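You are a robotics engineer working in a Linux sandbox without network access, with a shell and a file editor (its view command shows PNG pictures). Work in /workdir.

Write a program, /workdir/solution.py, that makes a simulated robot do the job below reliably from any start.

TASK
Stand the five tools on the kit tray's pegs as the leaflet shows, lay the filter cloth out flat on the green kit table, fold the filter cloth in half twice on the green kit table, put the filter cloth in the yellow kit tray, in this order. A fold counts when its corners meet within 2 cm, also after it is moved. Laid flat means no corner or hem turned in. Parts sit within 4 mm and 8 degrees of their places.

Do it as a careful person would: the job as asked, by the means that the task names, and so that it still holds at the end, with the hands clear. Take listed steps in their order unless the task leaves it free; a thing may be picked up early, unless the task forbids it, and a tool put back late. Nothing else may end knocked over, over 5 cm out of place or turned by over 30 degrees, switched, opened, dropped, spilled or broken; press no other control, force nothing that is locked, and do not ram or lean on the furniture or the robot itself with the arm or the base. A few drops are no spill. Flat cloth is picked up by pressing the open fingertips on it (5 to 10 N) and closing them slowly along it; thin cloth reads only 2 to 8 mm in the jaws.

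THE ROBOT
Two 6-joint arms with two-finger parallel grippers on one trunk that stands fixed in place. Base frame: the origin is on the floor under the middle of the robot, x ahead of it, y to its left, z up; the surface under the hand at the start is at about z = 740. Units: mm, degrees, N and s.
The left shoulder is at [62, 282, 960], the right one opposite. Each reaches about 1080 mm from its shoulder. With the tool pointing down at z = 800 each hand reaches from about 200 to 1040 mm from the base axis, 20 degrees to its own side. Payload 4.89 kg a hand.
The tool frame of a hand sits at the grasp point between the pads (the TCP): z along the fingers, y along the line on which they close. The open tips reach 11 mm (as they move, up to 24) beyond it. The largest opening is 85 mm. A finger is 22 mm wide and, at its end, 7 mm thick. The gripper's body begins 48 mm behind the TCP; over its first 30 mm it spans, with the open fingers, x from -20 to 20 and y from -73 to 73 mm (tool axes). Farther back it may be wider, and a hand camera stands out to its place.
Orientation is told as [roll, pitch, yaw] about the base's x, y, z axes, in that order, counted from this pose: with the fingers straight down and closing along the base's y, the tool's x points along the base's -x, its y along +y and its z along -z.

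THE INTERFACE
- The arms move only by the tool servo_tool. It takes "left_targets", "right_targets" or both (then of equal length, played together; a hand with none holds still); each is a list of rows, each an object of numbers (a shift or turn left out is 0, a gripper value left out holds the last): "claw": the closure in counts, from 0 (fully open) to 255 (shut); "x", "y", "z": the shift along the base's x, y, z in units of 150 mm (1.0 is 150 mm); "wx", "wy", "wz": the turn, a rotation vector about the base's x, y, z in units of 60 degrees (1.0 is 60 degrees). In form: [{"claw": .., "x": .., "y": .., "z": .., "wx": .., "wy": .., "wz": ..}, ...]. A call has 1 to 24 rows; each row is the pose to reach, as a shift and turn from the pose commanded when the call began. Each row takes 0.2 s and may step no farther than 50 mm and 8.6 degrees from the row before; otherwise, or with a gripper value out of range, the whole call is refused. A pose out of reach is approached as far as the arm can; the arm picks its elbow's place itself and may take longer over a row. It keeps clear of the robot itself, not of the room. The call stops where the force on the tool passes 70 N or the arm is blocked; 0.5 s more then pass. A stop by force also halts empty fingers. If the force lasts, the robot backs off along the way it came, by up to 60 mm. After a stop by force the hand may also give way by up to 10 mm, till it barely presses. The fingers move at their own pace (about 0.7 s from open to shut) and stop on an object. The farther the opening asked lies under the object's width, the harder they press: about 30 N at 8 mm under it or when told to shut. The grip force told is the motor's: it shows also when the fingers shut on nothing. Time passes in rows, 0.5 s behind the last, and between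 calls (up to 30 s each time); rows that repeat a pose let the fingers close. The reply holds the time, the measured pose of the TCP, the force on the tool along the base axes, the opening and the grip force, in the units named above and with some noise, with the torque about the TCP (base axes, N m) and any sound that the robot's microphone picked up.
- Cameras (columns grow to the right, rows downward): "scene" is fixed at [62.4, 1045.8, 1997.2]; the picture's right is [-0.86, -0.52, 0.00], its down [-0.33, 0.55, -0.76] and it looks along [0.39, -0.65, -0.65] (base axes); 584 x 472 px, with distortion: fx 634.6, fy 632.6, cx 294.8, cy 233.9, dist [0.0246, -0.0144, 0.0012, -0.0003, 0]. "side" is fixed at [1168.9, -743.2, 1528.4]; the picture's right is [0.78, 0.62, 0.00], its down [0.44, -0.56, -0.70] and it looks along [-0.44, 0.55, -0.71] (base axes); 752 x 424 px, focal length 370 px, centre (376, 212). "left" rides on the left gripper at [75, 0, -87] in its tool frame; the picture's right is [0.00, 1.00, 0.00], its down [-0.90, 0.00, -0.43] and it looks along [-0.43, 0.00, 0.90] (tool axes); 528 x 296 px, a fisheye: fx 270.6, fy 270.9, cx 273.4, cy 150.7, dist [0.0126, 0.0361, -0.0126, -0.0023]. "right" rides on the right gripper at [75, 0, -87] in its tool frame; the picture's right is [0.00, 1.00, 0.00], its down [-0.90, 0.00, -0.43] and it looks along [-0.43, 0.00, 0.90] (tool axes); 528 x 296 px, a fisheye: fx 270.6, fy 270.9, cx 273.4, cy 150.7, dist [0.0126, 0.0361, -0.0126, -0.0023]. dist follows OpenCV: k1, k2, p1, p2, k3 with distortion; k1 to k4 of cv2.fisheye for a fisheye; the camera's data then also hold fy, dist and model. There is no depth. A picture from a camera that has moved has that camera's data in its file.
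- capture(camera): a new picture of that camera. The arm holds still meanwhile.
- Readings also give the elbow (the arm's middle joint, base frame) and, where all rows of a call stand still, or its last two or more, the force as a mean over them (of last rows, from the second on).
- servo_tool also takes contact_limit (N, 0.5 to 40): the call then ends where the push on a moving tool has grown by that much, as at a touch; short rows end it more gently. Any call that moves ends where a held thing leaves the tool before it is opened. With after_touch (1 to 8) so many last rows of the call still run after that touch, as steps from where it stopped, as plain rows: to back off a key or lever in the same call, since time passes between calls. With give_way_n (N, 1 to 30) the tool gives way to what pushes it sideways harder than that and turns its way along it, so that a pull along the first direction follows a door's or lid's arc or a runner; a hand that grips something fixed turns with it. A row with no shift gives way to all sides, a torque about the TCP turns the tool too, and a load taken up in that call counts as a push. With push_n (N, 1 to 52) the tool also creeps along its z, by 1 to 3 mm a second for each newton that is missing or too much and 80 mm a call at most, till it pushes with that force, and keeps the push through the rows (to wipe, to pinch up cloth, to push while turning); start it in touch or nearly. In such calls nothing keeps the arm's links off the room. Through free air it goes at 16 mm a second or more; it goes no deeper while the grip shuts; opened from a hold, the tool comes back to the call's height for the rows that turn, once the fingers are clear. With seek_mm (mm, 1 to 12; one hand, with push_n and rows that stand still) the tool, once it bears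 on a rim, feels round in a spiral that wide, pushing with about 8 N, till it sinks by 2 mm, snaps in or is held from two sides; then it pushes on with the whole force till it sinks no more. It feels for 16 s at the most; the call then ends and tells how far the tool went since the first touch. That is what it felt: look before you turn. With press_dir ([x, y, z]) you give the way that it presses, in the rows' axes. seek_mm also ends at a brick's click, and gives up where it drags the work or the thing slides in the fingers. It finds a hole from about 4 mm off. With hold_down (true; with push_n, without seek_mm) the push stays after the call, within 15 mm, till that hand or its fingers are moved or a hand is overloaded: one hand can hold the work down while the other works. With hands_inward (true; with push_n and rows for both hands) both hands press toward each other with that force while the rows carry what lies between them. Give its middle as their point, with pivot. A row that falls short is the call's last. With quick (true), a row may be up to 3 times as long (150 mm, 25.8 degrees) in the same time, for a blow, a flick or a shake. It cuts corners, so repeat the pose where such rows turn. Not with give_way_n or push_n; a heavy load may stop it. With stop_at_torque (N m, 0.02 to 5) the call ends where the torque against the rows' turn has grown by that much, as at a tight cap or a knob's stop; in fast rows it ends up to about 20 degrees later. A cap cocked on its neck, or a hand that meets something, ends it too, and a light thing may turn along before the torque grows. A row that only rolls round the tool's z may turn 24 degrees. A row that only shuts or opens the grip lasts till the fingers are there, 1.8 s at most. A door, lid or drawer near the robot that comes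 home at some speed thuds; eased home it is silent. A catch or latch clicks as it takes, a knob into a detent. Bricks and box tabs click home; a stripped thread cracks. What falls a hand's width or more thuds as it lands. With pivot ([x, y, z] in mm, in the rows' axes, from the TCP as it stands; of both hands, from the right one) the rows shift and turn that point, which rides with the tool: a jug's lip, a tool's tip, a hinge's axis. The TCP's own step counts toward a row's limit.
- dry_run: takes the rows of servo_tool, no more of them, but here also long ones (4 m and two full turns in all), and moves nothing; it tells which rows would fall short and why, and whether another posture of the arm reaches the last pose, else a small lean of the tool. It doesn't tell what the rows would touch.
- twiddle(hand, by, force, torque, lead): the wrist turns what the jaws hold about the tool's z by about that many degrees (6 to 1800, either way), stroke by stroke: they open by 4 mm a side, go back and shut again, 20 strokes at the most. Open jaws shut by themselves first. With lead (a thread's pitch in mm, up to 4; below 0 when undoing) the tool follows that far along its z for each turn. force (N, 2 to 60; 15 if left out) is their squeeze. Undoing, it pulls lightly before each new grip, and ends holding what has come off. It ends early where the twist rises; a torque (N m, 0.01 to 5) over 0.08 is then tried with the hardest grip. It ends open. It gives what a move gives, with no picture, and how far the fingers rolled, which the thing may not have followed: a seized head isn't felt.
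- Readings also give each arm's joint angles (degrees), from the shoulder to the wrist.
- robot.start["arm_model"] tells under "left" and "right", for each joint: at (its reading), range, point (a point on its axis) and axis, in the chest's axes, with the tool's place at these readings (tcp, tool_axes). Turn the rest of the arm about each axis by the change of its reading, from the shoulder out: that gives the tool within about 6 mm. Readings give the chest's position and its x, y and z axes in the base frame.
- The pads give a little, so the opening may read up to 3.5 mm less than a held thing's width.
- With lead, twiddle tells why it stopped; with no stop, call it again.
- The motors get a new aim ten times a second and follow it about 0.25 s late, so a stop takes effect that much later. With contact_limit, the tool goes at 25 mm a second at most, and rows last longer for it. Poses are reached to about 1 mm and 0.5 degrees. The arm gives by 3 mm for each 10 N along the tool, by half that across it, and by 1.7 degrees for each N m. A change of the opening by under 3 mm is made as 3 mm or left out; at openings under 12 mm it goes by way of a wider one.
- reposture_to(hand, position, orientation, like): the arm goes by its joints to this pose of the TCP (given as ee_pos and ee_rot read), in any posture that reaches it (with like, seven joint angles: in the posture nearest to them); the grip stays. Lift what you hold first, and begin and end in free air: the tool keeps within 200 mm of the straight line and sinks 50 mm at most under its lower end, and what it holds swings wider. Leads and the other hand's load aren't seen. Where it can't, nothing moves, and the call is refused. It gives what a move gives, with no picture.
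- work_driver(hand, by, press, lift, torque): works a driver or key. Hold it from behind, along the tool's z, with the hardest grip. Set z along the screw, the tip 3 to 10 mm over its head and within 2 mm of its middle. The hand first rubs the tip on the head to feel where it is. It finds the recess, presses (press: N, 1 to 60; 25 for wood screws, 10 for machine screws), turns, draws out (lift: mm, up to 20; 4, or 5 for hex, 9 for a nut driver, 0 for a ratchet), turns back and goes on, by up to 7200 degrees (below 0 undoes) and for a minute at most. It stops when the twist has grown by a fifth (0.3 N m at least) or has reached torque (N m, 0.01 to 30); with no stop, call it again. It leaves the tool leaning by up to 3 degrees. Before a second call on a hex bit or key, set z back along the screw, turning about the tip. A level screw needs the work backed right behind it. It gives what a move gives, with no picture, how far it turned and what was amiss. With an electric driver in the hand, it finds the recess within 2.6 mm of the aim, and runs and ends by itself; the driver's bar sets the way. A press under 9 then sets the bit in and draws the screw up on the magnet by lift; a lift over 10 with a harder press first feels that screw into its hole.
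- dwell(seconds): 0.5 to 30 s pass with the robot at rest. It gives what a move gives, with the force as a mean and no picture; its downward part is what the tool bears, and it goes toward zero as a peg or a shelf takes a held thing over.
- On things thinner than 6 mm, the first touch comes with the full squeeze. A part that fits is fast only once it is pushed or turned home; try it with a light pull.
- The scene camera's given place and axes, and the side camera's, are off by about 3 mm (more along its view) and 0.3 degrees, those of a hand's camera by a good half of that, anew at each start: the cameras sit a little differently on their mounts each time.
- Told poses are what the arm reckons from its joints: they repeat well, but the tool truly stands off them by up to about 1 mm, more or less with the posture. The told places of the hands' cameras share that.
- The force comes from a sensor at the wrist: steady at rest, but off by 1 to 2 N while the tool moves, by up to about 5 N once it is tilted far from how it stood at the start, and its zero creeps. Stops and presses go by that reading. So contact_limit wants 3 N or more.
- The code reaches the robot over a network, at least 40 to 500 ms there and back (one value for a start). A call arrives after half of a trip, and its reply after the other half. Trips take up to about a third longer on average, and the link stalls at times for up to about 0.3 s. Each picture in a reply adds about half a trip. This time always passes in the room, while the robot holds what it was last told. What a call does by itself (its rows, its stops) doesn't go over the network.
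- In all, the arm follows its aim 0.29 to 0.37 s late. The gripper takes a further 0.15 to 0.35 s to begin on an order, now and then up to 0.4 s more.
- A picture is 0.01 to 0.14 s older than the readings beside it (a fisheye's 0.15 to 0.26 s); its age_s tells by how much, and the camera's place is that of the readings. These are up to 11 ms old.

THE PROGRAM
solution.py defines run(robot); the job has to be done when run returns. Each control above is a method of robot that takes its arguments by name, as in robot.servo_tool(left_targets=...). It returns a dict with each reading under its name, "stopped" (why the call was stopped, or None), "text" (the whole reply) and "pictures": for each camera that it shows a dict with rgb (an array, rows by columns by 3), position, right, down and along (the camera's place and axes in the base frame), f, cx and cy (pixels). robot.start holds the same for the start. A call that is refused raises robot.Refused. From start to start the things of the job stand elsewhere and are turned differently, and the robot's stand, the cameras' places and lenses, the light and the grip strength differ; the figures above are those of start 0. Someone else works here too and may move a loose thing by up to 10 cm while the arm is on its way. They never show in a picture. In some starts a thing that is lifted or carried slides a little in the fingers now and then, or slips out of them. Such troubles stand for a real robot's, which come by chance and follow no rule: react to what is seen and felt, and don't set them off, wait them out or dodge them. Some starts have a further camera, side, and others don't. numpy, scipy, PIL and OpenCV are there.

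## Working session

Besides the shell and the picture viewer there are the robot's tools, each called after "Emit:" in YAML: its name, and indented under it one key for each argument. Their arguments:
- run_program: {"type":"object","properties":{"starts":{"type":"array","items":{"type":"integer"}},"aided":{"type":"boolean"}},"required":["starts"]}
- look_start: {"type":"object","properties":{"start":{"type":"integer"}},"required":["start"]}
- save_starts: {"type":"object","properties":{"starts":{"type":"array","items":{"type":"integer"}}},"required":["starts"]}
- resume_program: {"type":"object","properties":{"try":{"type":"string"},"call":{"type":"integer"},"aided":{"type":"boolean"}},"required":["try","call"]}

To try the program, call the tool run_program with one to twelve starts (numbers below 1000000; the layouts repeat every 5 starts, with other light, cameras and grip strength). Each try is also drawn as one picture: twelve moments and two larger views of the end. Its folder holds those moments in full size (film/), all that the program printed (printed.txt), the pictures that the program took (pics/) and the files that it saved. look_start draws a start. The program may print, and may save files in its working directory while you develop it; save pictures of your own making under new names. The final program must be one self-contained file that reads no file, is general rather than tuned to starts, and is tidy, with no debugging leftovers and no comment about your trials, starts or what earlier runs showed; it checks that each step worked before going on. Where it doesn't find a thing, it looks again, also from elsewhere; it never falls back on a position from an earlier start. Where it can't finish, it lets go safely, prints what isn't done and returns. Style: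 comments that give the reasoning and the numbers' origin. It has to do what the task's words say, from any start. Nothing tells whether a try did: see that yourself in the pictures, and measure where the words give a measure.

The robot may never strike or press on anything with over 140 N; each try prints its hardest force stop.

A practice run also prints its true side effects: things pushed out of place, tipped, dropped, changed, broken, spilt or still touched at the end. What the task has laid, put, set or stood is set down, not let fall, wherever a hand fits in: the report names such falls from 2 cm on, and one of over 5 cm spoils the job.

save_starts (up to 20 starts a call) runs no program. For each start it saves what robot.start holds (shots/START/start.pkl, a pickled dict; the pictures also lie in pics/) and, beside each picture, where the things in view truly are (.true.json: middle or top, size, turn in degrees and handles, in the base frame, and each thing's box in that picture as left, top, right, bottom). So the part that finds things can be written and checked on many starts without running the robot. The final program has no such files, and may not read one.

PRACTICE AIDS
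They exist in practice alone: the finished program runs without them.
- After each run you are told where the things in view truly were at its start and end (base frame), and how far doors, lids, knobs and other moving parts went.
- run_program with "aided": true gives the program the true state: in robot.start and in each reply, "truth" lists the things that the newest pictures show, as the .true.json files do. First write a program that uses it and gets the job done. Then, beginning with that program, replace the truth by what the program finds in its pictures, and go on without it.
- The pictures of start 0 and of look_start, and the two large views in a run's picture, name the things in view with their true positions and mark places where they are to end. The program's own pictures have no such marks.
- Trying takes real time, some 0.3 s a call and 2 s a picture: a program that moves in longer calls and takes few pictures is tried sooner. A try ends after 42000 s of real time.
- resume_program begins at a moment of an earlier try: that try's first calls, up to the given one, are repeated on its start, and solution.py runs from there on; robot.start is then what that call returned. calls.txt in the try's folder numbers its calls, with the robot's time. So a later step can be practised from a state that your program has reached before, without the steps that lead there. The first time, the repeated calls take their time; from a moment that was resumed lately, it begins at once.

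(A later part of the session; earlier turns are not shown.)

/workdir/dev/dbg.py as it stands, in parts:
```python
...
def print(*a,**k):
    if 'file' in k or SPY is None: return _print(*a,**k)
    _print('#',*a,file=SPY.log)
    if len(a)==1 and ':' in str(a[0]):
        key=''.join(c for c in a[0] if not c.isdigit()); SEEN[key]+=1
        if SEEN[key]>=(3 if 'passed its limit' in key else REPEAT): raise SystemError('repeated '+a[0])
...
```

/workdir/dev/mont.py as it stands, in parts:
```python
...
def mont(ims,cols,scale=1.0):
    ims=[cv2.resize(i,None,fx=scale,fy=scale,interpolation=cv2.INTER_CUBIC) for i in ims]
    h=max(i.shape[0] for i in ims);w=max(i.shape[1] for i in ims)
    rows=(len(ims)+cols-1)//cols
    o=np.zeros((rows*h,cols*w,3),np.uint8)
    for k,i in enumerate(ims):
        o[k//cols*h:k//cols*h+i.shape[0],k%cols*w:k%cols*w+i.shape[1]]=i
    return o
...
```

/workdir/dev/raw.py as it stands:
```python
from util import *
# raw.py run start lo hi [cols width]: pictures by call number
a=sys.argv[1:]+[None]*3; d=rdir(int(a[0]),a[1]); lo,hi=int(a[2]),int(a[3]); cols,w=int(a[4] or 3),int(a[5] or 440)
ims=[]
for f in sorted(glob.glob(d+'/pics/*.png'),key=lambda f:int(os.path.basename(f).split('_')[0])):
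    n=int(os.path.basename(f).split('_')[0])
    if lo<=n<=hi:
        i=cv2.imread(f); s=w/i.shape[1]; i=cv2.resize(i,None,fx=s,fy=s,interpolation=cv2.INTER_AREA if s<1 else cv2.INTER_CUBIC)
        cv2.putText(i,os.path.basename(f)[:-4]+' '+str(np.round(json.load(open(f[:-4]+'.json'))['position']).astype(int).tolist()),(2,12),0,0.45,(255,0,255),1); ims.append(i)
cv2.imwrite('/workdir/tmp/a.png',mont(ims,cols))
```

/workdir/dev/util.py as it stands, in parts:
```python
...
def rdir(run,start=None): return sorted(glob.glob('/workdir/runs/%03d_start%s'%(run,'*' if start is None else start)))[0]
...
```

```bash
cd /workdir/dev; python3 - <<'EOF'
from util import *
d=rdir(105,'43')
ims=[cv2.resize(cv2.imread(d+'/pics/%s.png'%n),None,fx=1.7,fy=1.7,interpolation=cv2.INTER_CUBIC) for n in ('333_right','335_right')]
print(sorted(os.listdir(d+'/film')))
cv2.imwrite('/workdir/tmp/a.png',mont(ims,2))
EOF
cd ..; sed -n '1,249p' src/55_clothwork.py
```

```text
['00_0s.png', '01_26s.png', '02_62s.png', '03_88s.png', '04_112s.png', '05_171s.png', '06_216s.png', '07_300s.png', '08_393s.png', '09_489s.png', '10_676s.png', '11_721s.png']

# --------------------------------------------------------------------------
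# The cloth's steps.  Hung from two points, the cloth sheds every fold that the fingers don't hold,
# and the table's edge combs it out.  So each laying shows better places to take it for the next.
# --------------------------------------------------------------------------
# The cloth's sides after 0, 1 and 2 folds.
FOLDED = [[(LONG, SHORT)], [(SHORT, LONG / 2), (LONG, SHORT / 2)], [(LONG / 2, SHORT / 2)]]
# The flaw of a stack of corners that are about 15 mm apart.
FANNED = 200.0
# An end that is laid over comes to lie so much farther ahead than its length in the jaws tells: the bend under the
# fingers unrolls.  Two layers bend more widely, and stowing shifts their upper half ahead by some 3 mm more.
UNROLLS = (9.0, 17.0)
# A corner that is taken along its bisector is held this far from its tip.
EAR = 55.0
# Upright and side by side, the hands reach this far ahead.
UPRIGHT_REACH = 882.0
# The open cloth keeps this far from the table's edge, so that its near corners show and can be pinched.
MARGIN = 20.0
# Cloth of which a third hangs over that edge may slide off the table; this is less than a quarter.
MOST_OVERHANG = 80.0
# At the table's edge the cameras stand out to the sides, and the wrists lean apart.
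APART = {hand: facing(-90 * SIDE[hand], 8) for hand in HANDS}
# Folded once and twice, the cloth stands out this far over the table's edge and droops by less than 10 mm.
OVERHANGS = (24.5, 32.0)
# There the fingers keep this far from a side, and this far from a fold, whose loop would jam between them.
EDGE_INSET, FOLD_INSET = 19.0, 28.0


def corner_grip(tip, end):
    """The spot and the outer finger's bearing for a corner at the first (-1) or last (1) end of an edge, or alone (0)."""
    way = tip.way - 45 * end
    return tip.point - (HEM if end else EAR) * heading(way) - end * INSET * heading(way + 90), way


class ClothWork:
    def __init__(self, bench):
        self.bench = bench
        self.rig = bench.rig
        self.hands = ClothHands(bench)
        self.near = None
        self.in_bin = True
        # Where the bin stood, and whether it still has to make room.
        self.bin_home = None
        self.cramped = True
        # How many folds have been made since the cloth was seen flat.
        self.folds = 0
        # Which way the sides now face by which it was held, back to the last laying that opened it further.
        self.tried = []
        # The share of the cloth that lay open at each look, and what was done to it since it was last laid.
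        self.shares = []
        self.wiped = []
        self.drawn_in = 0
        self.turned = 0

    def tray_side(self):
        return self.bench.tray.solid(self.bench.tray.place)[..., 1].max()

    def lane(self):
        """Where the cloth is hung up to be opened: between tray and bin, clear of the tray, and not left of the robot."""
        box = self.bench.bin
        y = 0.0 if box.place is None else (self.tray_side() + box.solid(box.place)[..., 1].min()) / 2
        return np.array([self.bench.front + 100, max(min(y, 0.0), self.tray_side() + LONG / 2 + 30)])

    # ---- looking ----

    def overview(self, follow=2):
        """The outline from as close as the cloth's size allows, by two views in which the fingers hide different parts.

        The views are moved after the cloth up to `follow` times.
        """
        bench, pictures = self.bench, []
        ahead, aside, height = ((100, 95, 280), (-10, 70, 215), (20, 50, 150))[self.folds]
        x = np.clip(self.near[0] + ahead, bench.front + 100, bench.front + 145 + 55 * self.folds)
        hand = "left" if self.near[1] > 60 else "right"
        for side in (-1, 1):
            pos = above((x, self.near[1] + side * aside), height)
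            bench.travel_alone(hand, pos, within_reach(hand, pos, facing(30 * side, -14)), gap=0.0)
            pictures.append(self.rig.picture(hand))
            bench.gauge_front(pictures[-1])
        bench.follow_boxes(pictures)
        outline = Outline(bench, pictures, self.near, bench.floor(self.near) + 1 + 3 * self.folds)
        if not follow:
            return outline
        off, self.near = abs(outline.middle[1] - self.near[1]), outline.middle
        return outline if off < 100 else self.overview(follow - 1)

    def search(self):
        """Find the cloth anywhere on the table, by what it hides at the height of a heap's girth."""
        bench = self.bench
        near = self.near if self.near is not None else bench.heap[0][:2] if bench.heap is not None else MEETING
        try:
            outline = Outline(bench, bench.look_over(2), near, 25.0)
        except Trouble:
            outline = Outline(bench, bench.look_over(len(LOOKOUTS)), near)
        self.near, self.in_bin = outline.middle, bench.over_bin(outline.cells)
        return outline

    def folds_seen(self, outline):
        """Whether the outline is that of the cloth flat or neatly folded, as it should be by now."""
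        place, sides, corners = outline.rectangle()
        excess = min(sides - FOLDED[self.folds], key=np.linalg.norm)
        unseen = np.sum((outline.votes == 0) & (inside_box(np.r_[place, sides], CELLS) > 0))
        fill = (len(outline.cells) + unseen) * CELL ** 2 / sides.prod()
        print("folds", self.folds, "excess", excess, "fill %.3f" % fill, "flaws", [int(c.flaw) for c in corners], place, unseen)  # DBG
        outside = box_distance(self.bench.tray.place, self.bench.tray.half, outline.cells)
        on_wall = outside.min() < -3 and outside.max() > 3
        # Halves that miss each other by 20 mm make a side 10 mm too long; in the end the misses of both folds add up.
        leeway = 7.5 if self.folds == 2 else 9.0
        return (np.abs(excess).max() < leeway and fill > (0.96 if self.folds else 0.975) and not on_wall
                and max(tip.flaw for tip in corners) < (FANNED if self.folds else CLEAN))

    # ---- taking hold ----

    def plan_corners(self, corners, turn=0.0):
        wishes = {hand: corner_grip(*corner) for hand, corner in corners.items()}
        # Both fingers have to stand on the bare table, and a tip at its edge is only where the cloth hangs over.
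        points = np.array([spot + out * heading(way) for spot, way in wishes.values() for out in (0, SPAN)])
        nearest = min(*points[:, 0], *(tip.point[0] for tip, _ in corners.values()))
        if nearest < self.bench.front + 6 or self.bench.room(points).min() < 20:
            return np.inf, None
        return self.hands.plan_grips(wishes, turn=turn, pivot=self.lane())

    def take_corners(self, corners, turn=0.0):
        """Pinch {hand: (tip, end)}, after a last look at each from close by."""
        _, rots = self.plan_corners(corners, turn)
        self.bench.travel({hand: reaching(hand, above(tip.point - 25 * heading(tip.way), 60), rots[hand], MAX_GAP)
                           for hand, (tip, _) in corners.items()}, MAX_GAP)
        spots, ways = {}, {}
        for hand, (tip, end) in corners.items():
            outline = Outline(self.bench, [self.rig.picture(hand)], tip.point)
            seen = outline.corner(tip.point, tip.way)
            print(hand, "corner", tip.point, int(tip.way), int(tip.flaw), "->", seen.point, int(seen.way), int(seen.flaw))  # DBG
            if np.linalg.norm(outline.cells - tip.point, axis=1).min() > 45:
                raise Trouble("the cloth is no longer where it was")
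            if seen.flaw > 1.5 * CLEAN or dist(seen.point, tip.point) > 10:
                seen = tip
            spots[hand], ways[hand] = corner_grip(tip._replace(point=seen.point), end)
        self.hands.pinch(spots, rots, ways)

    def take_heap(self):
        """Take a fold of the heap, as high up as there is one, and well away from any wall under it."""
        bench, outline = self.bench, self.search()
        bench.heap = None
        hand = "left" if outline.middle[1] > -120 else "right"
        cells, depth = outline.cells, outline.depths
        walls = np.min([box_distance(place, half, cells) for place, half, _ in bench.obstacles()], axis=0)
        far = np.linalg.norm(cells - arm_base(hand)[:2], axis=1) - 890
        spot = cells[np.argmax(np.minimum(depth, 45) + 2 * np.minimum(walls, 50) - 0.3 * np.maximum(far, 0))]
        rot = reaching(hand, above(spot, 100), facing(outward(hand, spot)))[1]
        bench.travel_alone(hand, *tips_at(above(spot, 100), rot), gap=52.0, lowest=130)
        picture = self.rig.picture(hand)
        seen = picture.sample(picture.classes, level(cells[depth > depth.max() / 2][None], 25))
        print("heap bare", np.isin(seen, [GREEN, BLUE]).sum() / max((seen != HIDDEN).sum(), 1))  # DBG
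        if np.isin(seen, [GREEN, BLUE]).sum() > 0.2 * (seen != HIDDEN).sum():
            raise Trouble("the cloth is no longer where it was")
        for height in (40.0, 20.0):
            self.rig.move(hand, *tips_at(above(spot, height), rot), contact_limit=TOUCH)
            self.rig.jaws({hand: 0.0})
            if self.rig.gap(hand) > ONE_LAYER:
                self.hands.tighten([hand], 18.0)
                self.hands.held[hand], self.hands.outer[hand] = (above(spot, height), rot), 1.0
                break
            self.rig.jaws({hand: 52.0})
        else:
            self.hands.pinch({hand: spot}, {hand: rot})
        if self.in_bin:
            self.hands.lift_out(cells)
            self.in_bin = False

    def empty_bin(self):
        self.bench.gauge_box(self.bench.bin)
        if self.bin_home is None:
            self.bin_home = self.bench.bin.place
        self.take_heap()

    def make_room(self):
        """The open cloth barely fits between tray and bin, so the bin waits at the table's left end meanwhile."""
        bench = self.bench
        if bench.bin.place is not None:
            aside = min(GRID[bench.top][:, 1].max() - 30 - bench.bin.half[1], 400.0)
            bench.slide_bin(np.array([bench.front + 360, aside, 0.0]))
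        self.cramped = False

    def put_bin_back(self):
        return self.bin_home is None or self.bench.slide_bin(self.bin_home)

    # ---- opening it ----

    def lay_in_line(self):
        """The one holding hand lays the cloth out along the table's front, toward the tray."""
        hand, = self.hands.held
        end = np.array([self.bench.front + 130, self.tray_side() + 110])
        self.bench.park(OTHER[hand])
        self.hands.touch_down(-90, end, 400.0, rots={hand: facing(0)}, low=14.0, flatter=1.2)
        self.hands.release(hand)
        self.near, self.tried, self.drawn_in, self.folds = end + (0, 140), [], 0, 0

    def runway(self, y, wanted):
        """How far ahead the holding hands can stand open on the table, and at which y and with which rotations.

        Hands that lean toward the tray or the bin go aside or more upright, as far as it takes to reach the `wanted` x.
        """
        hands, obstacles, options = self.hands, self.bench.obstacles(), []
        for righted, aside in itertools.product((0, 0.5, 1), (y, y - 25, y + 25)):
            rots = {hand: between((point, rot), (point, facing(yaw_of(rot))), righted)[1]
                    for hand, (point, rot) in hands.held.items()}
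            far = self.bench.front
            for x in np.linspace(far + 130, UPRIGHT_REACH, 15):
                station = hands.station(np.array([x, aside]), 0, rots=rots)
                poses = {hand: tips_at(point, rot, SPAN) for hand, (point, rot) in station.items()}
                if arms_apart(**poses) < 4 or any(clearance(obstacles, *hand_spheres(*pose, SPAN)) < 12
                                                  or reach_margin(hand, *pose) < 3 for hand, pose in poses.items()):
                    break
                far = x
            options.append((far, aside, rots))
        return max(options, key=lambda option: min(option[0], wanted))

    def lay_open(self, way, side):
        """Hang the cloth between the hands, and lay it out away from the robot (0) or toward it (180).

        `side` is the length of the side that they hold, or None if it is no whole side.
        Where the hands can't get far enough ahead, it is laid toward the robot in any case.
        """
        hands, front, y = self.hands, self.bench.front, self.lane()[1]
        turn = yawed(90 - bearing(hands.held["left"][0] - hands.held["right"][0]))
        rots = {hand: turn * rot for hand, (_, rot) in hands.held.items()}
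        height = LONG + SHORT - (side or SHORT) - HEM + 22
        hands.lead(hands.station(self.lane(), 0.85 * height), hands.station(self.lane(), height, 90, rots))
        if side is None or hands.width() < side - 2 * INSET - 7:
            hands.stretch(max(LONG, hands.width() + 10))
        depth = LONG + SHORT - (side or (LONG if hands.width() > SHORT else SHORT))
        self.near, self.wiped, self.drawn_in = np.array([front + MARGIN + depth / 2, y]), [], 0
        # The hem ends up some 28 mm beyond the open hands.
        least = front + depth - 28 - MOST_OVERHANG
        far, aside, rots = self.runway(y, least + 20)
        print("runway", way, far, least, aside - y)  # DBG
        if way == 0 and far > least:
            steps = ((front - 35, depth - HEM), (front - 40, 80), (far - PULL - SPAN / 2 - 8, SWEEP))
            hands.lead(*(hands.station(np.array([x, aside]), height, rots=rots) for x, height in steps))
            hands.settle(0)
        else:
            hands.touch_down(180, np.array([front + MARGIN + HEM + PULL + 6, y]), depth - HEM - PULL, low=SWEEP)
            hands.settle(180)

    def relay(self, outline):
        """Lay the cloth anew by the best two places to hold it; gives whether there are any.

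        Costs are in square mm of flaw.  A straight stretch as long as a side is most likely a free edge, above all
        where it last hung lowest; any other one is a fold or ends in a hem, but is better than two mere tips.
```

View /workdir/tmp/a.png

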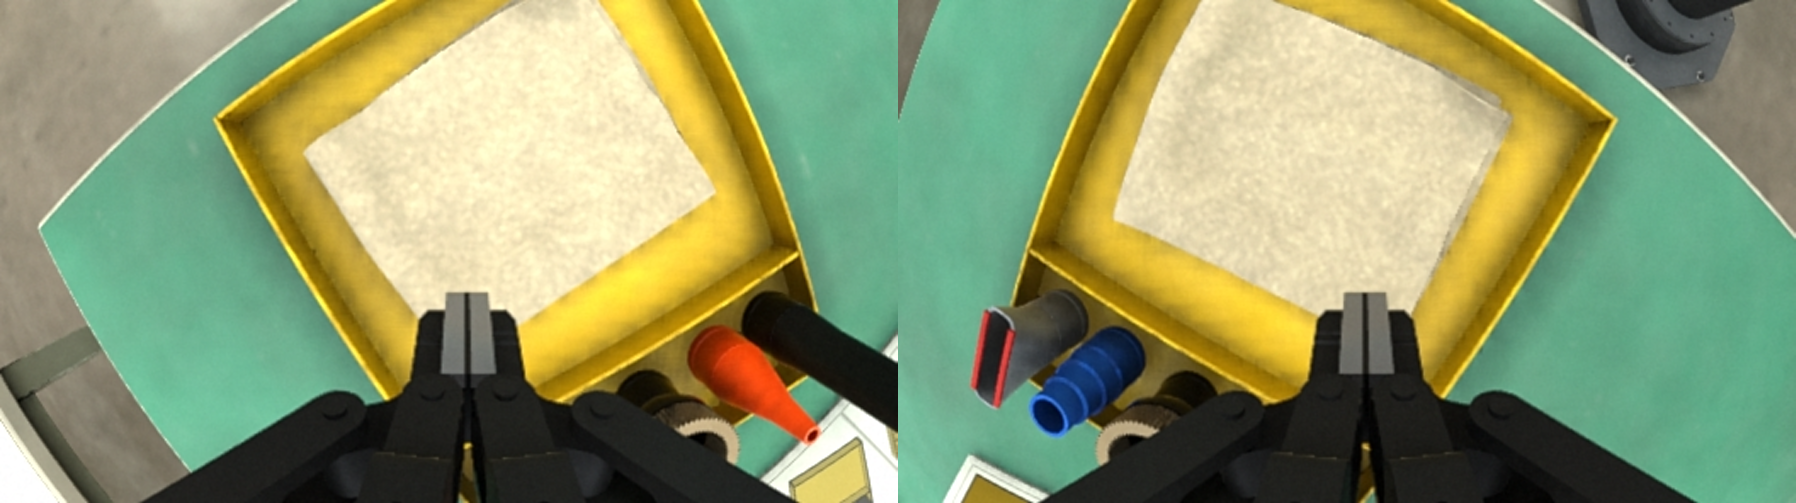

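```bash
cd /workdir; cat src/50_cloth.py
```

```text
# --------------------------------------------------------------------------
# Handling cloth: pinching it up, leading it through the air and laying it down.
# --------------------------------------------------------------------------
# A pinch draws this much cloth up into a ridge.  Its outer finger stands just inside the hem, 8 mm, since a
# finger that comes from outside rides over the cloth; and half its width and 5 mm from the side.
SPAN, HEM, INSET = 40.0, 48.0, 16.0
# A press begins with the fingertips this far over the table.
HOVER = 4.0
# A wiping finger is two layers of cloth higher than the other, and ends this far inside the cloth's edge.
SKIM, WIPED = 2.8, 12.0
# From this height, at which a pinched hem is still clear of the table, the hands go down and back as far.
SWEEP = 34.0
# Cloth that is led down from that height comes to lie about this much farther ahead.
PULL = 14.0
# A layer of cloth reads 1.2 mm in the jaws, four of them 3 mm or more.
ONE_LAYER = 0.7
LAYERS = (ONE_LAYER, 2.15, 2.5)
# A pinch that reads more than this has caught a doubled hem, which a light squeeze does not hold.
THICK = 4.5
# At the table's edge the tips come this near to it, and have drawn back by this much when they close.
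EDGE_GAP, EDGE_RETREAT = 5.0, 4.0
# The wrist's end stop lets the hands lean by 70 degrees there; the opening clears a fold's loop, 25 mm high.
EDGE_LEAN, EDGE_OPENING = 60.0, 74.0
# The lower fingertip's way there, as (back, height).  Any lower, it could hook under the 30 mm top.  A drooping hem
# meets the pad end on and would buckle if it were pushed straight up, so the pad keeps outside that hem's arc.
SCOOP = [(0, -26), (1, -24), (3, -20), (6, -14), (9, -7), (9, -2), (6.5, 1), (EDGE_RETREAT, 3)]
# Cloth that is caught on the bin comes off under about 16 N; the bin, held halfway along, then needs twice that.
TUG, STEADYING = 18.0, 48.0


def around(box, by):
    """The points that lie so far outside a box's walls."""
    return CELLS[np.abs(box_distance(box.place, box.half, CELLS) - by) < CELL / 2]


class ClothHands:
    def __init__(self, bench):
        self.bench = bench
        self.rig = bench.rig
        # For each hand that holds cloth: the point between its fingertips, and its rotation.
        self.held = {}
        # Whether the finger next to the cloth's edge is the one on the tool's +y (1) or -y (-1).
        self.outer = {}

    def holds(self, hand):
        """Fingers that have lost the cloth may stay a little apart, but no longer squeeze."""
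        return self.rig.gap(hand) > ONE_LAYER and self.rig.squeeze(hand) > 1.5

    def plan_grips(self, wishes, span=SPAN, turn=0.0, pivot=None):
        """Cost and rotations of the best way to pinch at {hand: (spot, outer finger's bearing)}.

        The hands may have to `turn` together afterwards, with their middle over `pivot`.
        They lean only about the line on which the fingers close, so that both tips bear on the cloth.
        """
        obstacles = self.bench.obstacles()
        middle = above(np.mean([spot for spot, _ in wishes.values()], axis=0), 0)
        stages = [(middle, yawed(0))] + [(above(pivot, 0), yawed(share * turn)) for share in (0, 0.2, 0.5, 1) if turn]
        options = []
        for hand, (spot, way) in wishes.items():
            options.append([])
            for yaw, lean in itertools.product((way - 90, way + 90), range(-36, 37, 4)):
                pos, rot = tips_at(above(spot + span / 2 * heading(way), 0), facing(yaw, lean), span)
                roll = wrap(yaw - outward(hand, spot) - 10 * SIDE[hand])
                roll = max(abs(roll), abs(roll + turn))
                room = clearance(obstacles, *hand_spheres(pos, rot, span))
                # In the end the camera had better stand out to the left, away from the tools.
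                cost = abs(lean) + 0.05 * roll + 200 * (roll > 150) + 5 * max(15 - room, 0) + 15 * (wrap(yaw + turn) > 0)
                if room > 4 and reach_margin(hand, pos + 50 * UP, rot) > 6:
                    poses = [(at + turned.apply(pos - middle), turned * rot) for at, turned in stages]
                    options[-1].append((cost, rot, poses))
        for choice in sorted(itertools.product(*options), key=lambda choice: sum(grip[0] for grip in choice))[:500]:
            if len(choice) == 1 or all(arms_apart(*poses) > 16 for poses in zip(choice[0][2], choice[1][2])):
                return sum(grip[0] for grip in choice), {hand: grip[1] for hand, grip in zip(wishes, choice)}
        return np.inf, None

    def press(self, rows, force=6.0):
        """Play up to 20 rows while the fingertips bear on the cloth."""
        # They first stand still, as a press may creep in at 3 mm/s.
        rows = {hand: poses[:1] * 4 + poses for hand, poses in rows.items()}
        return self.rig.play(rows, push_n=force, press_dir=[0, 0, -1])

    def tighten(self, hands, least):
        """On a thick fold the fingers stop at a light squeeze; shut anew from close by, they give their full one."""
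        for _ in range(2):
            weak = [hand for hand in hands if self.rig.squeeze(hand) < least]
            if weak:
                self.rig.jaws({hand: self.rig.gap(hand) + 4.5 for hand in weak})
                self.rig.jaws({hand: 0.0 for hand in weak})

    def pinch(self, spots, rots, ways=None, down=False):
        """Press open fingertips on the cloth and close them on the spots.

        With `ways`, the outer fingers' bearings, the inner fingers stand still and only the hem is drawn in.
        Fingers that are `down` already only bend a crease, and need not end up holding anything.
        """
        def pose(hand, height, gap):
            back = 0.0 if ways is None else gap / 2 * heading(ways[hand])
            return tips_at(above(spots[hand] + back, height + self.bench.floor(spots[hand])), rots[hand], SPAN)
        descent = {hand: [pose(hand, 45, SPAN), pose(hand, HOVER, SPAN)] for hand in spots}
        stopped = not down and self.rig.follow(descent, gap=SPAN)
        if stopped:
            raise Trouble(stopped)
        gaps = [*np.linspace(SPAN, 0, 6 if ways is None else 7)]
        # The fingers lag the arm by about a row.
        rows = list(zip([SPAN] + gaps, gaps + [0.0] * (ways is not None)))
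        stopped = self.press({hand: [(*pose(hand, HOVER, before), gap) for before, gap in rows] for hand in spots}, 7.0)
        for hand, spot in spots.items():
            self.held[hand] = (above(spot, 3 + self.bench.floor(spot)), rots[hand])
            self.outer[hand] = 1.0 if ways is None else np.sign(tool_axes(rots[hand])[:2, 1] @ heading(ways[hand]))
        if stopped or not down and min(map(self.rig.gap, spots)) < ONE_LAYER:
            raise Trouble(stopped or "the pinch has missed the cloth")
        self.tighten([hand for hand in spots if not down and self.rig.gap(hand) > THICK], 12.0)

    def take_edge(self, spots, rots, least):
        """Take cloth that droops over the table's edge by its faces: the lower finger lifts it, the upper comes down on it.

        `rots` are the hands' rotations before they lean, with the fingers closing across the edge.
        """
        rig = self.rig
        leaning = {hand: facing(0, EDGE_LEAN) * rot for hand, rot in rots.items()}

        def pose(hand, back, height, gap=EDGE_OPENING):
            """By where the lower fingertip is."""
            _, across, along = tool_axes(leaning[hand]).T
            tip = above(spots[hand] - (back, 0), height)
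            return tip + gap / 2 * np.sign(across[2]) * across - tip_reach(gap) * along, leaning[hand]
        ways = {hand: [(above(spots[hand] - (75, 0), 130), rots[hand]), pose(hand, 50, SCOOP[0][1])] for hand in spots}
        self.bench.travel({hand: way[0] for hand, way in ways.items()}, EDGE_OPENING)
        # The fingers lag the arm by about a row.
        gaps = np.linspace(EDGE_OPENING, 0, 19)
        rows = list(zip(SCOOP + SCOOP[-1:] * len(gaps), gaps, [*gaps[1:], 0.0]))
        stopped = (rig.follow(ways)
                   or rig.follow({hand: [pose(hand, *SCOOP[0])] for hand in spots}, speed=90)
                   or rig.play({hand: [(*pose(hand, *tip, before), gap) for tip, before, gap in rows] for hand in spots}))
        if stopped or min(map(rig.gap, spots)) < least:
            rig.jaws({hand: 40.0 for hand in spots})
            rig.follow({hand: way[::-1] for hand, way in ways.items()})
            raise Trouble(stopped or "the fingers have missed the cloth at the table's edge")
        self.held = {hand: (above(spot - (EDGE_RETREAT, 0), -3), leaning[hand]) for hand, spot in spots.items()}

    def lift_out(self, cells):
        """Lift the cloth, which covers these cells, out of the bin, while the other hand holds that down by its rim."""
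        box = self.bench.bin
        (hand, (point, _)), = self.held.items()
        other = OTHER[hand]
        press = min(around(box, -5), key=lambda at: dist(at, point[:2] + (-60, 120 * SIDE[other]))
                    - 3 * min(np.linalg.norm(cells - at, axis=1).min(), 30))
        # The hand leans away from the other one and bears on an edge of its tips; open, they would fold.
        way = outward(other, press) - 20 * SIDE[other]
        pose = reaching(other, above(press + 10 * heading(way), box.height + 5), facing(way, 30))
        self.bench.travel({other: pose}, 0.0, lowest=130)
        self.rig.play({other: [(*pose, None)] * 5}, push_n=STEADYING, press_dir=[0, 0, -1], hold_down=True)
        try:
            self.draw_free(hand)
        finally:
            # The first 30 mm only take the press off.
            self.rig.play({other: [(self.rig.pos(other) + rise * UP, pose[1], None) for rise in (30, 60)]})

    def draw_free(self, hand):
        """The cloth may be caught on a wall.  Its pull tells where, and it is drawn off upward from outside that wall."""
        rig, box = self.rig, self.bench.bin
        point, rot = self.held[hand]
        limit = TUG / 2
        for _ in range(6):
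            way = [reaching(hand, at, rot) for at in np.linspace(point, above(point, 410), 8)[1:]]
            stopped = rig.follow({hand: way}, contact_limit=limit)
            self.held[hand] = point, _ = rig.tips(hand), rot
            if not self.holds(hand):
                raise Trouble("the cloth has slipped from the fingers")
            if not stopped:
                return
            taut = rig.steady_force(hand)
            self.lead({hand: (point - 30 * UP, rot)})
            pull = taut - rig.steady_force(hand)
            print("pull", pull, point)  # DBG
            if pull[2] < -2:
                snag = (point + pull * (TABLE_Z + box.height / 2 - point[2]) / pull[2])[:2]
                overs = (np.r_[at, point[2] - 30] for at in sorted(around(box, 30), key=lambda at: dist(at, snag)))
                free = (at for at in overs if arms_apart(**{**rig.aim, hand: reaching(hand, at, rot)}) > 12)
                over = next(free, point - 30 * UP)
                print("snag", snag, over)  # DBG
                self.lead({hand: (over, rot)})
                limit = TUG
            point, _ = self.held[hand]
        raise Beyond("the cloth is caught in its bin")

    def middle(self):
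        return np.mean([point[:2] for point, _ in self.held.values()], axis=0)

    def station(self, middle, height, across=None, rots=None):
        """The holding hands about a middle, as far apart as they are; `across` is the bearing from right to left."""
        half = np.zeros(2) if len(self.held) == 1 else (self.held["left"][0] - self.held["right"][0])[:2] / 2
        half = half if across is None else np.linalg.norm(half) * heading(across)
        return {hand: (above(middle + SIDE[hand] * half, height), (rots or {}).get(hand, rot))
                for hand, (_, rot) in self.held.items()}

    def lead(self, *stations, speed=200.0):
        """Take the cloth through some stations; two hands swing round each other and so keep it taut."""
        paths = {hand: [] for hand in self.held}
        for goal in stations:
            first, last = (np.array([station[hand][0] for hand in paths]) for station in (self.held, goal))
            turn = max(np.degrees((goal[hand][1] * self.held[hand][1].inv()).magnitude()) for hand in paths)
            count = 1 + int(max(np.linalg.norm(last - first, axis=1).max() / (0.2 * speed), turn / 7.5))
            for share in np.arange(1, count + 1) / count:
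                points = first + (last - first) * share
                if len(paths) == 2:
                    width = dist(*first) + (dist(*last) - dist(*first)) * share
                    points = points.mean(axis=0) + (points - points.mean(axis=0)) * width / dist(*points)
                for hand, point in zip(paths, points):
                    paths[hand].append(reaching(hand, point, between(self.held[hand], goal[hand], share)[1]))
            self.held = dict(goal)
        stopped = self.rig.follow(paths, speed=245, gap=0.0)
        if stopped or not all(map(self.holds, paths)):
            raise Trouble(stopped or "the cloth has slipped from the fingers")

    def width(self):
        return dist(self.held["left"][0], self.held["right"][0])

    def stretch(self, most):
        """Draw the hands apart until the cloth pulls back."""
        across = unit(self.held["left"][0] - self.held["right"][0])
        before, step = dist(*map(self.rig.pos, HANDS)), (most - self.width()) / 2 * across
        self.rig.follow({hand: [(self.rig.aim[hand][0] + SIDE[hand] * step, self.rig.aim[hand][1])] for hand in HANDS},
                        speed=20, contact_limit=3.5)
        # The stop comes a little late, by some 3 mm for each hand.
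        gained = (dist(*map(self.rig.pos, HANDS)) - before) / 2 - 3
        self.held = {hand: (point + SIDE[hand] * gained * across, rot) for hand, (point, rot) in self.held.items()}

    def touch_down(self, way, end, hanging, rots=None, low=10.0, flatter=1.0):
        """Lay hanging cloth out toward a bearing.

        The hands go ahead faster than they sink, which sweeps the lower edge back before it can tuck under.
        """
        steps = ((hanging + 52, hanging + 25), (hanging - 8, hanging - 14), (24, low + 13), (0, low))
        stations = [self.station(end - flatter * back * heading(way), height, rots=rots) for back, height in steps]
        height = max(min(hanging + 30, 330), *(point[2] - TABLE_Z for point, _ in self.held.values()))
        self.lead(self.station(self.middle(), height), stations[0])
        self.lead(*stations[1:], speed=170)

    def rise(self, hands, by=55.0):
        for hand in hands:
            self.held.pop(hand, None)
        poses = {hand: (self.rig.aim[hand][0] + by * UP, self.rig.aim[hand][1]) for hand in hands}
        self.rig.follow({hand: [(pos, within_reach(hand, pos, rot))] for hand, (pos, rot) in poses.items()})

    def release(self, *hands):
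        self.rig.jaws({hand: 55.0 for hand in hands})
        self.rise(hands, 70.0)

    def unpinch(self, span=SPAN + 4):
        """Undo a pinch: the fingers open while they press, which smooths the ridge out.  The inner ones stand still."""
        gaps = [None, *np.linspace(0, span, 1 + int(span / 7))[1:], span]
        rows = {}
        for hand in self.held:
            pos, rot = self.rig.aim[hand]
            out = np.r_[unit(self.outer[hand] * tool_axes(rot)[:2, 1]), 0.0]
            rows[hand] = [(pos + out * (before or 0.0) / 2, rot, gap) for before, gap in zip([0.0] + gaps, gaps)]
        self.press(rows, 5.0)
        self.rise(list(rows))

    def settle(self, way):
        """End a laying toward a bearing.

        The pinched hem hangs straight down.  A short way back sweeps it outward, but leaves a pleat behind the fingers.
        Just over the table they go ahead again, which pulls that out.
        """
        end = self.middle()
        self.lead(self.station(end - SWEEP * heading(way), 5), self.station(end + PULL * heading(way), 4), speed=80)
        self.unpinch(SPAN + 16)

    def wipe(self, hand, spot, way, rot, length):
        """One finger holds the cloth down at a spot.  The other skims away from it and turns back what lies in its way.

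        If that finger bore on the cloth, it would drag it along.  The hand stays down afterwards.
        """
        def pose(gap, back=0.0):
            tilted = facing(0, min(np.degrees(np.arctan2(SKIM, gap + 7)), 4.0), way) * rot
            return tips_at(above(spot + (gap / 2 - back) * heading(way), HOVER), tilted, gap)
        gaps = [*np.linspace(12, length, int(length / 4.4))]
        # The fingers come down well behind a flap that may be standing up.
        self.bench.travel_alone(hand, *pose(gaps[0], 15.0), gap=gaps[0])
        self.rig.move(hand, *pose(gaps[0]))
        self.press({hand: [(*pose(before), gap) for before, gap in zip(gaps[:1] + gaps, gaps + gaps[-1:])]}, 10.0)

    def sweep_off(self, way):
        """Let go of a fold; the rear finger pushes it over, so that it falls ahead and not back on the cloth."""
        self.rig.jaws({hand: 22.0 for hand in self.held})
        ahead = np.r_[42 * heading(way), 3.0]
        self.rig.follow({hand: [reaching(hand, point + ahead + rise * UP, rot) for rise in (0, 45)]
                         for hand, (point, rot) in self.held.items()}, speed=150)
        self.held = {}

    def slide(self, spots, start, goal, rots, gap=0.0):
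        """Press fingertips on the cloth, and draw it over the table from one place (x, y, yaw) to another."""
        by, turn = (goal - start)[:2], goal[2] - start[2]
        shares = np.r_[np.linspace(0, 1, 2 + min(int(max(np.linalg.norm(by) / 12, abs(turn) / 4)), 17)), 1.0]
        rows = {}
        for hand, spot in spots.items():
            turns = [yawed(share * turn) for share in shares]
            points = [above(start[:2] + share * by, HOVER) + turned.apply([*(spot - start[:2]), 0])
                      for share, turned in zip(shares, turns)]
            # The hand leans throughout by as much as the farthest point asks.
            far, turned = max(zip(points, turns), key=lambda pair: dist(pair[0], arm_base(hand)))
            rot = turned.inv() * reaching(hand, far + 40 * UP, turned * rots[hand])[1]
            rows[hand] = [(*tips_at(point, turned * rot, gap), None) for point, turned in zip(points, turns)]
        self.bench.travel({hand: poses[0][:2] for hand, poses in rows.items()}, gap)
        self.press(rows)
        self.rise(list(rows))
```

```bash
cd /workdir/dev; ls ../runs/105_start43/pics/*.png | sort -V | sed 's/.*\///' | tr '\n' ' '; python3 raw.py 105 43 225 320 4 480
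```

```text
000_left.png 000_right.png 000_scene.png 000_side.png 002_left.png 003_right.png 006_left.png 007_right.png 010_right.png 012_right.png 015_right.png 017_left.png 033_right.png 041_right.png 049_right.png 059_right.png 067_right.png 077_right.png 084_right.png 100_left.png 101_right.png 104_left.png 105_right.png 107_right.png 109_right.png 111_right.png 114_right.png 123_right.png 135_right.png 144_right.png 155_right.png 157_right.png 159_left.png 162_left.png 164_left.png 165_right.png 167_left.png 168_right.png 170_left.png 188_left.png 190_left.png 199_left.png 201_left.png 203_right.png 205_right.png 207_left.png 208_right.png 224_right.png 226_right.png 229_right.png 230_left.png 241_right.png 243_right.png 258_right.png 261_right.png 267_right.png 269_right.png 276_right.png 278_right.png 284_left.png 285_right.png 292_right.png 294_right.png 301_right.png 303_right.png 309_left.png 310_right.png 317_right.png 319_right.png 333_right.png 335_right.png 337_right.png 339_right.png 341_left.png 343_left.png 352_left.png 354_left.png 
```

View /workdir/tmp/a.png

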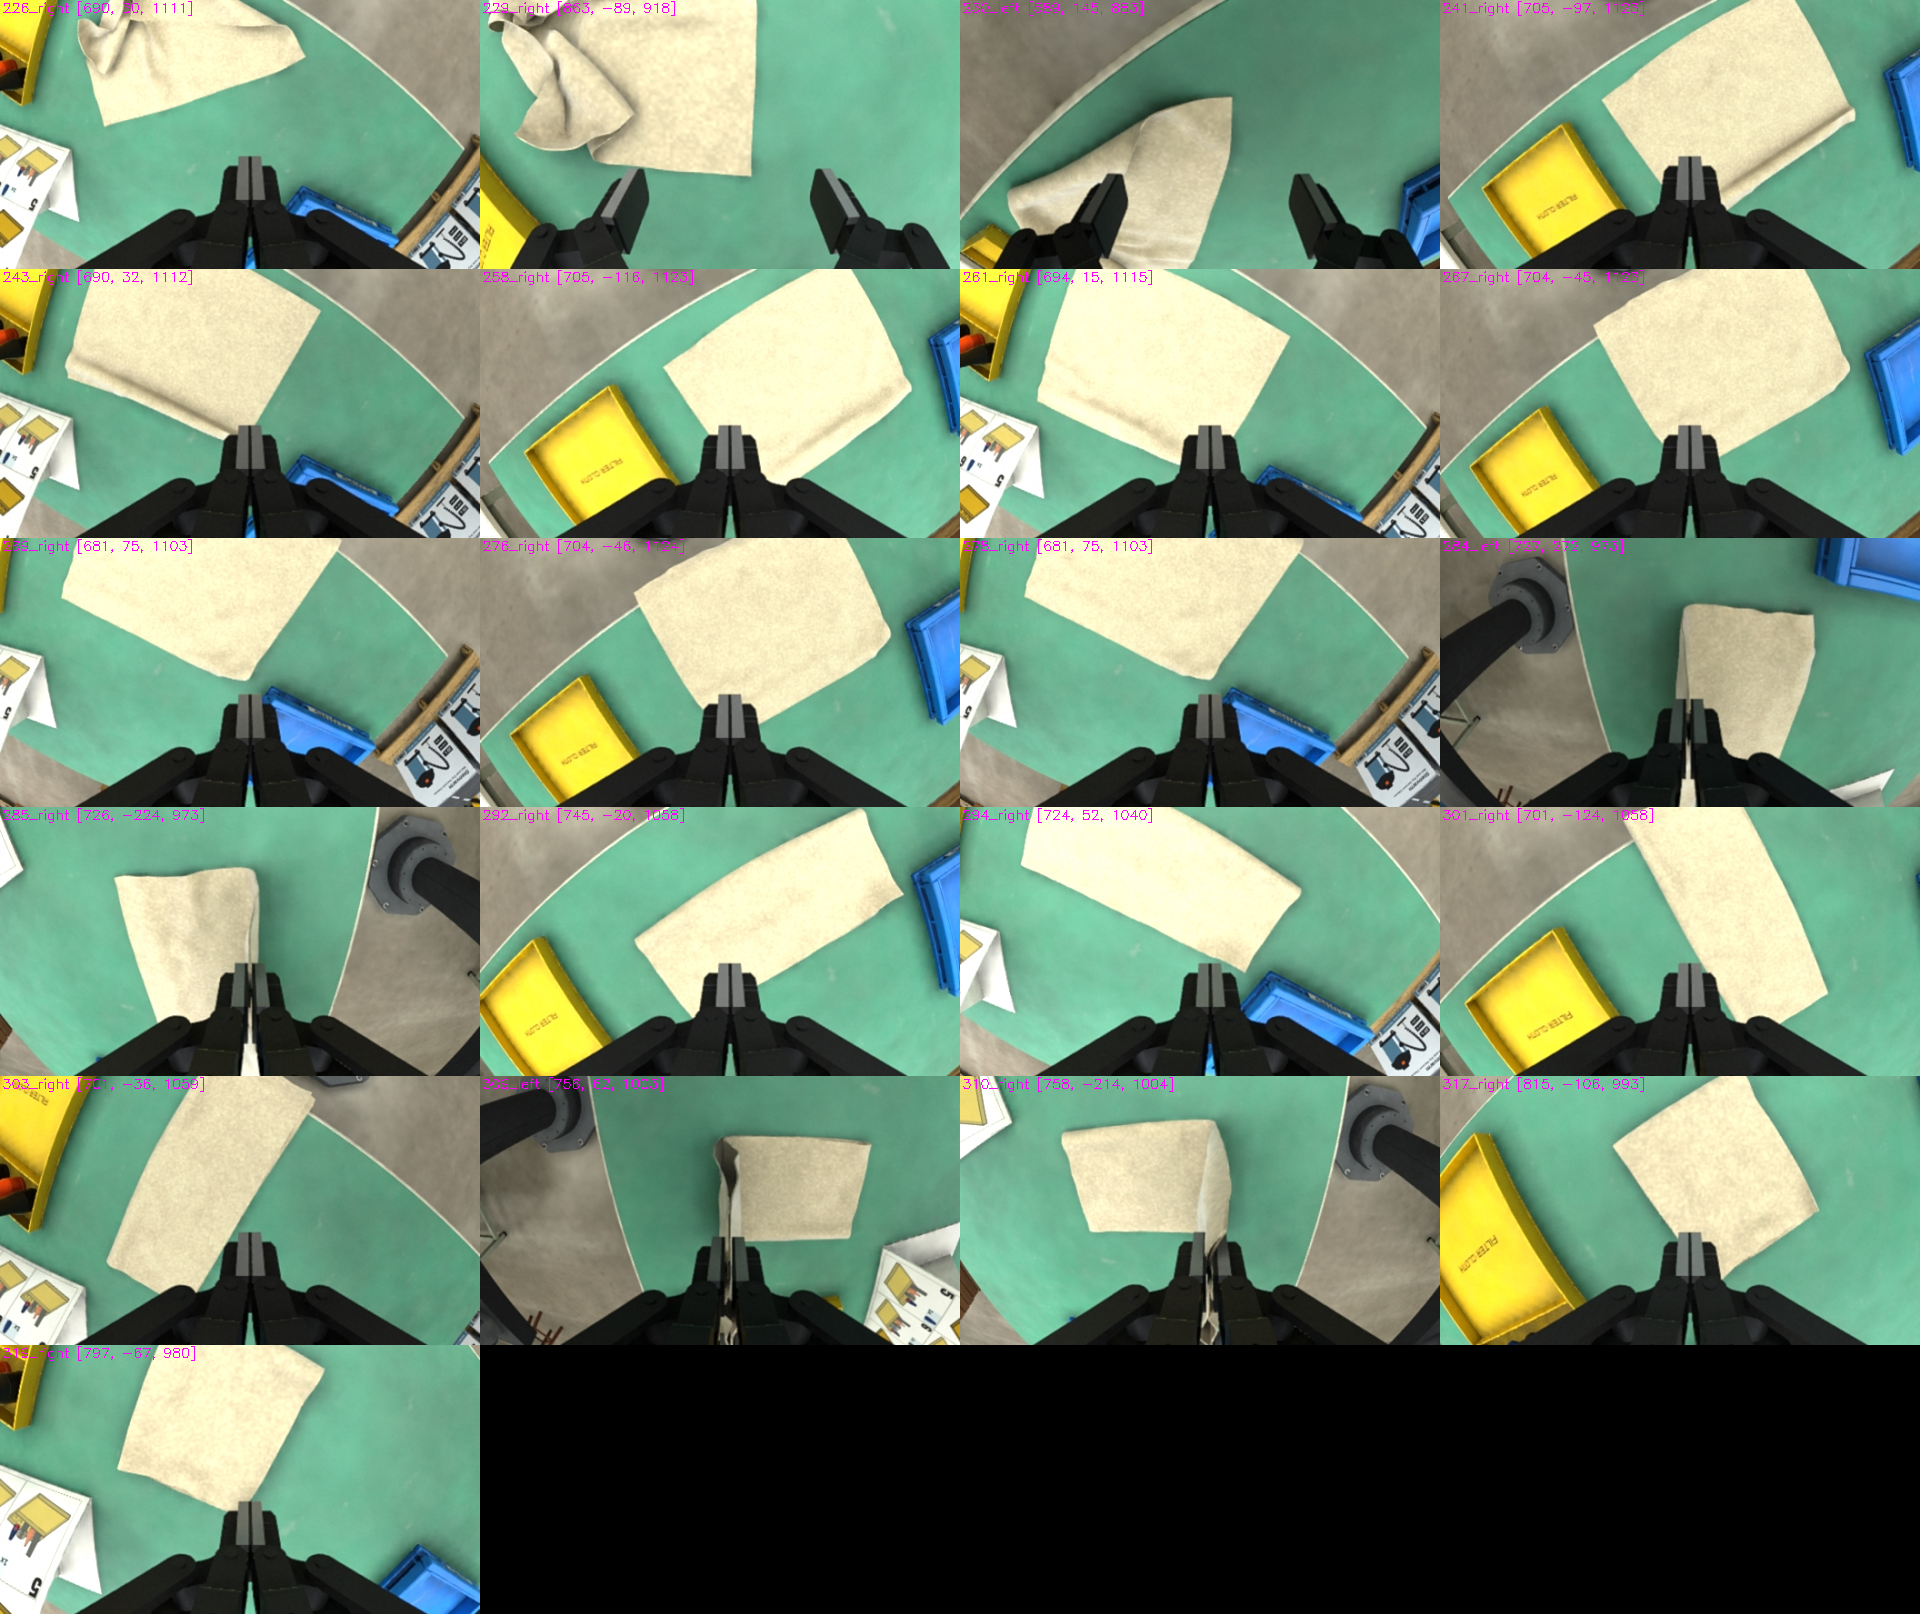

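Emit:
run_program:
  starts: [49]

```text
start 49: the program ran to its end; ended at 823 s after 370 calls; force stops 0; side effects: none; picture: runs/106_start49/film.png
truly, at the start (base frame, mm): crevice tool middle [817.0, 353.0, 807.0], turned -112.0 degrees; blower cone middle [734.0, 161.0, 792.0], turned -83.0 degrees; dusting brush middle [802.0, 238.0, 778.0], turned -73.0 degrees; stepped adaptor middle [644.0, 212.0, 781.0], turned -99.0 degrees; upholstery tool middle [746.0, 78.0, 777.0], turned -112.0 degrees; filter cloth middle [935.0, 259.0, 762.0], its own corners [[880.0, 209.0, 741.0], [946.0, 144.0, 741.0], [991.0, 259.0, 791.0], [870.0, 377.0, 748.0]], 20% lying open; green kit table top [965.0, -100.0, 740.0], turned -90.0 degrees; yellow kit tray top [762.0, -425.0, 744.0], turned -90.0 degrees
truly, at the end (base frame, mm): crevice tool middle [918.0, -324.0, 811.0], turned -90.0 degrees; blower cone middle [919.0, -369.0, 796.0], turned -48.0 degrees; dusting brush middle [918.0, -423.0, 782.0], turned -43.0 degrees; stepped adaptor middle [918.0, -477.0, 785.0], turned -70.0 degrees; upholstery tool middle [918.0, -522.0, 781.0], turned -90.0 degrees; filter cloth middle [765.0, -418.0, 748.0], its own corners [[681.0, -342.0, 750.0], [688.0, -346.0, 745.0], [687.0, -340.0, 747.0], [686.0, -339.0, 748.0]], 26% lying open; green kit table top [965.0, -100.0, 740.0], turned -90.0 degrees; yellow kit tray top [763.0, -424.0, 744.0], turned -90.0 degrees; kit tray middle [805.0, -424.0, 755.0], turned -90.0 degrees
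filter cloth: the pinch has missed the cloth
filter cloth: the cloth does not slide to the table's edge
```

View /workdir/runs/106_start49/film.png

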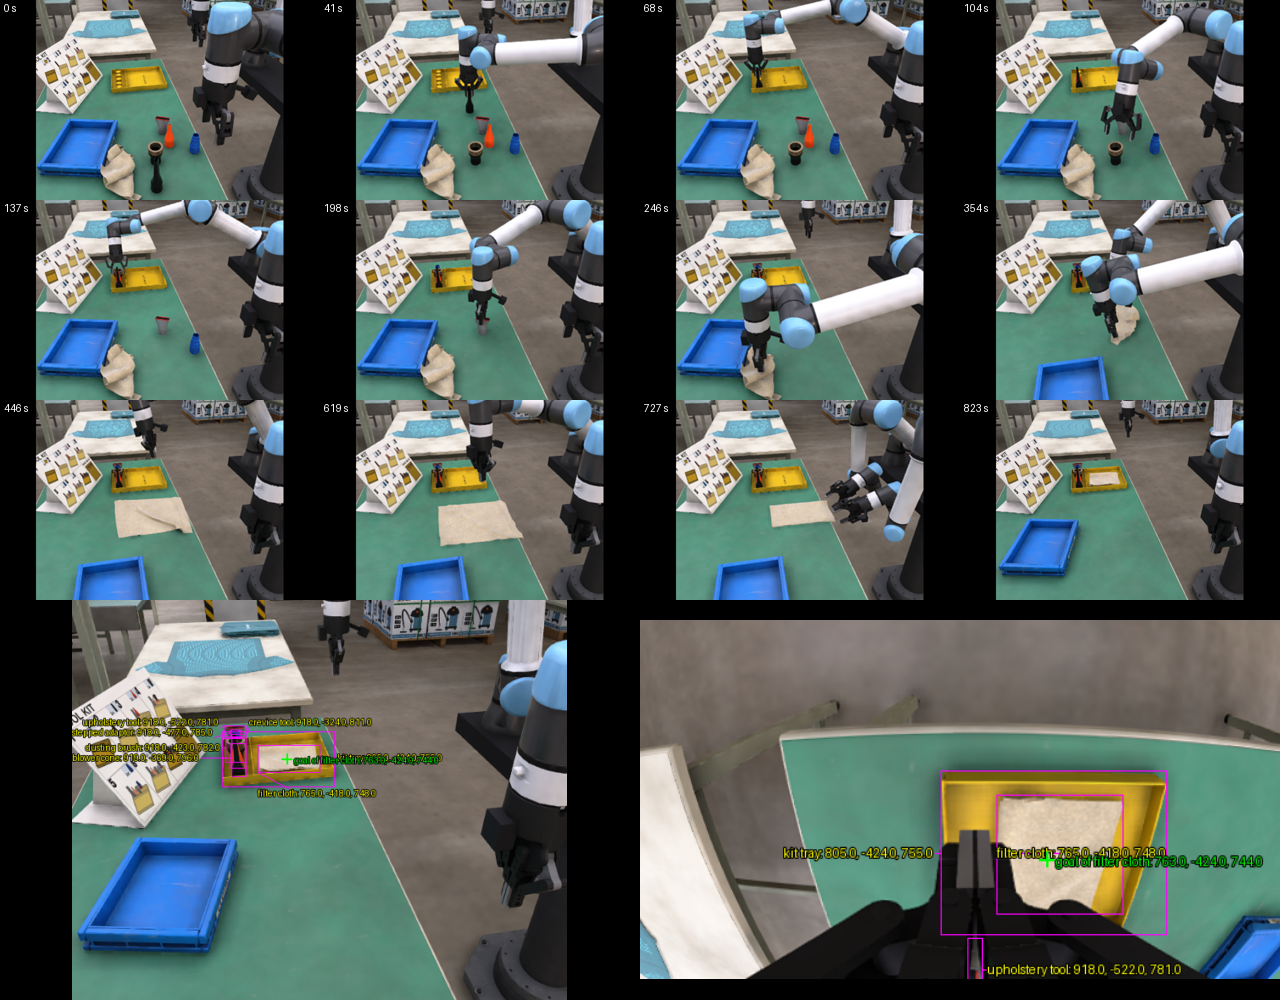

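```bash
cd /workdir/dev; python3 -c "
import numpy as np,itertools
c=np.array([[681.0, -342.0, 750.0], [688.0, -346.0, 745.0], [687.0, -340.0, 747.0], [686.0, -339.0, 748.0]])
print(max(np.linalg.norm(a-b) for a,b in itertools.combinations(c,2)))"; python3 flat36.py 106 290 385 | wc -l; md5sum ../solution.py; python3 lint.py; grep -nE "open\(|DBG|truth|imwrite|pickle" ../solution.py; for r in ../runs/{097,098,099,100,101,102,103,104,105,106}_*; do echo "== $r"; cat $r/printed.txt; done
```

```text
9.486832980505138
26
af45eb2c544a632fc214b9fdf7b2be06  ../solution.py
1998:    def lay_open(self, way, side):
2055:                self.lay_open(way, side)
== ../runs/097_start30
upholstery tool: the upholstery tool is no longer where it was
upholstery tool: the right hand fell short
== ../runs/098_start31
== ../runs/099_start37
== ../runs/100_start38
== ../runs/101_start44
blower cone: the blower cone hangs askew in the right hand
blower cone: stopped in row 6 (right hand): the held thing left the tool; the commanded pose is now the measured one
dusting brush: the dusting brush does not go onto its peg
dusting brush: stopped in row 12 (right hand): the held thing left the tool; the commanded pose is now the measured one
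upholstery tool: stopped in row 19 (right hand): the held thing left the tool; the commanded pose is now the measured one
filter cloth: the fingers have missed the cloth at the table's edge
== ../runs/102_start35
upholstery tool: the upholstery tool hangs askew in the right hand
filter cloth: the fold has come out askew
filter cloth: the fold has come out askew
== ../runs/103_start36
== ../runs/104_start42
stepped adaptor: the stepped adaptor has left the right hand
stepped adaptor: the stepped adaptor has left the right hand
stepped adaptor: stopped in row 3 (right hand): the held thing left the tool; the commanded pose is now the measured one
stepped adaptor: the stepped adaptor has left the right hand
== ../runs/105_start43
stepped adaptor: the stepped adaptor has left the right hand
== ../runs/106_start49
filter cloth: the pinch has missed the cloth
filter cloth: the cloth does not slide to the table's edge
```

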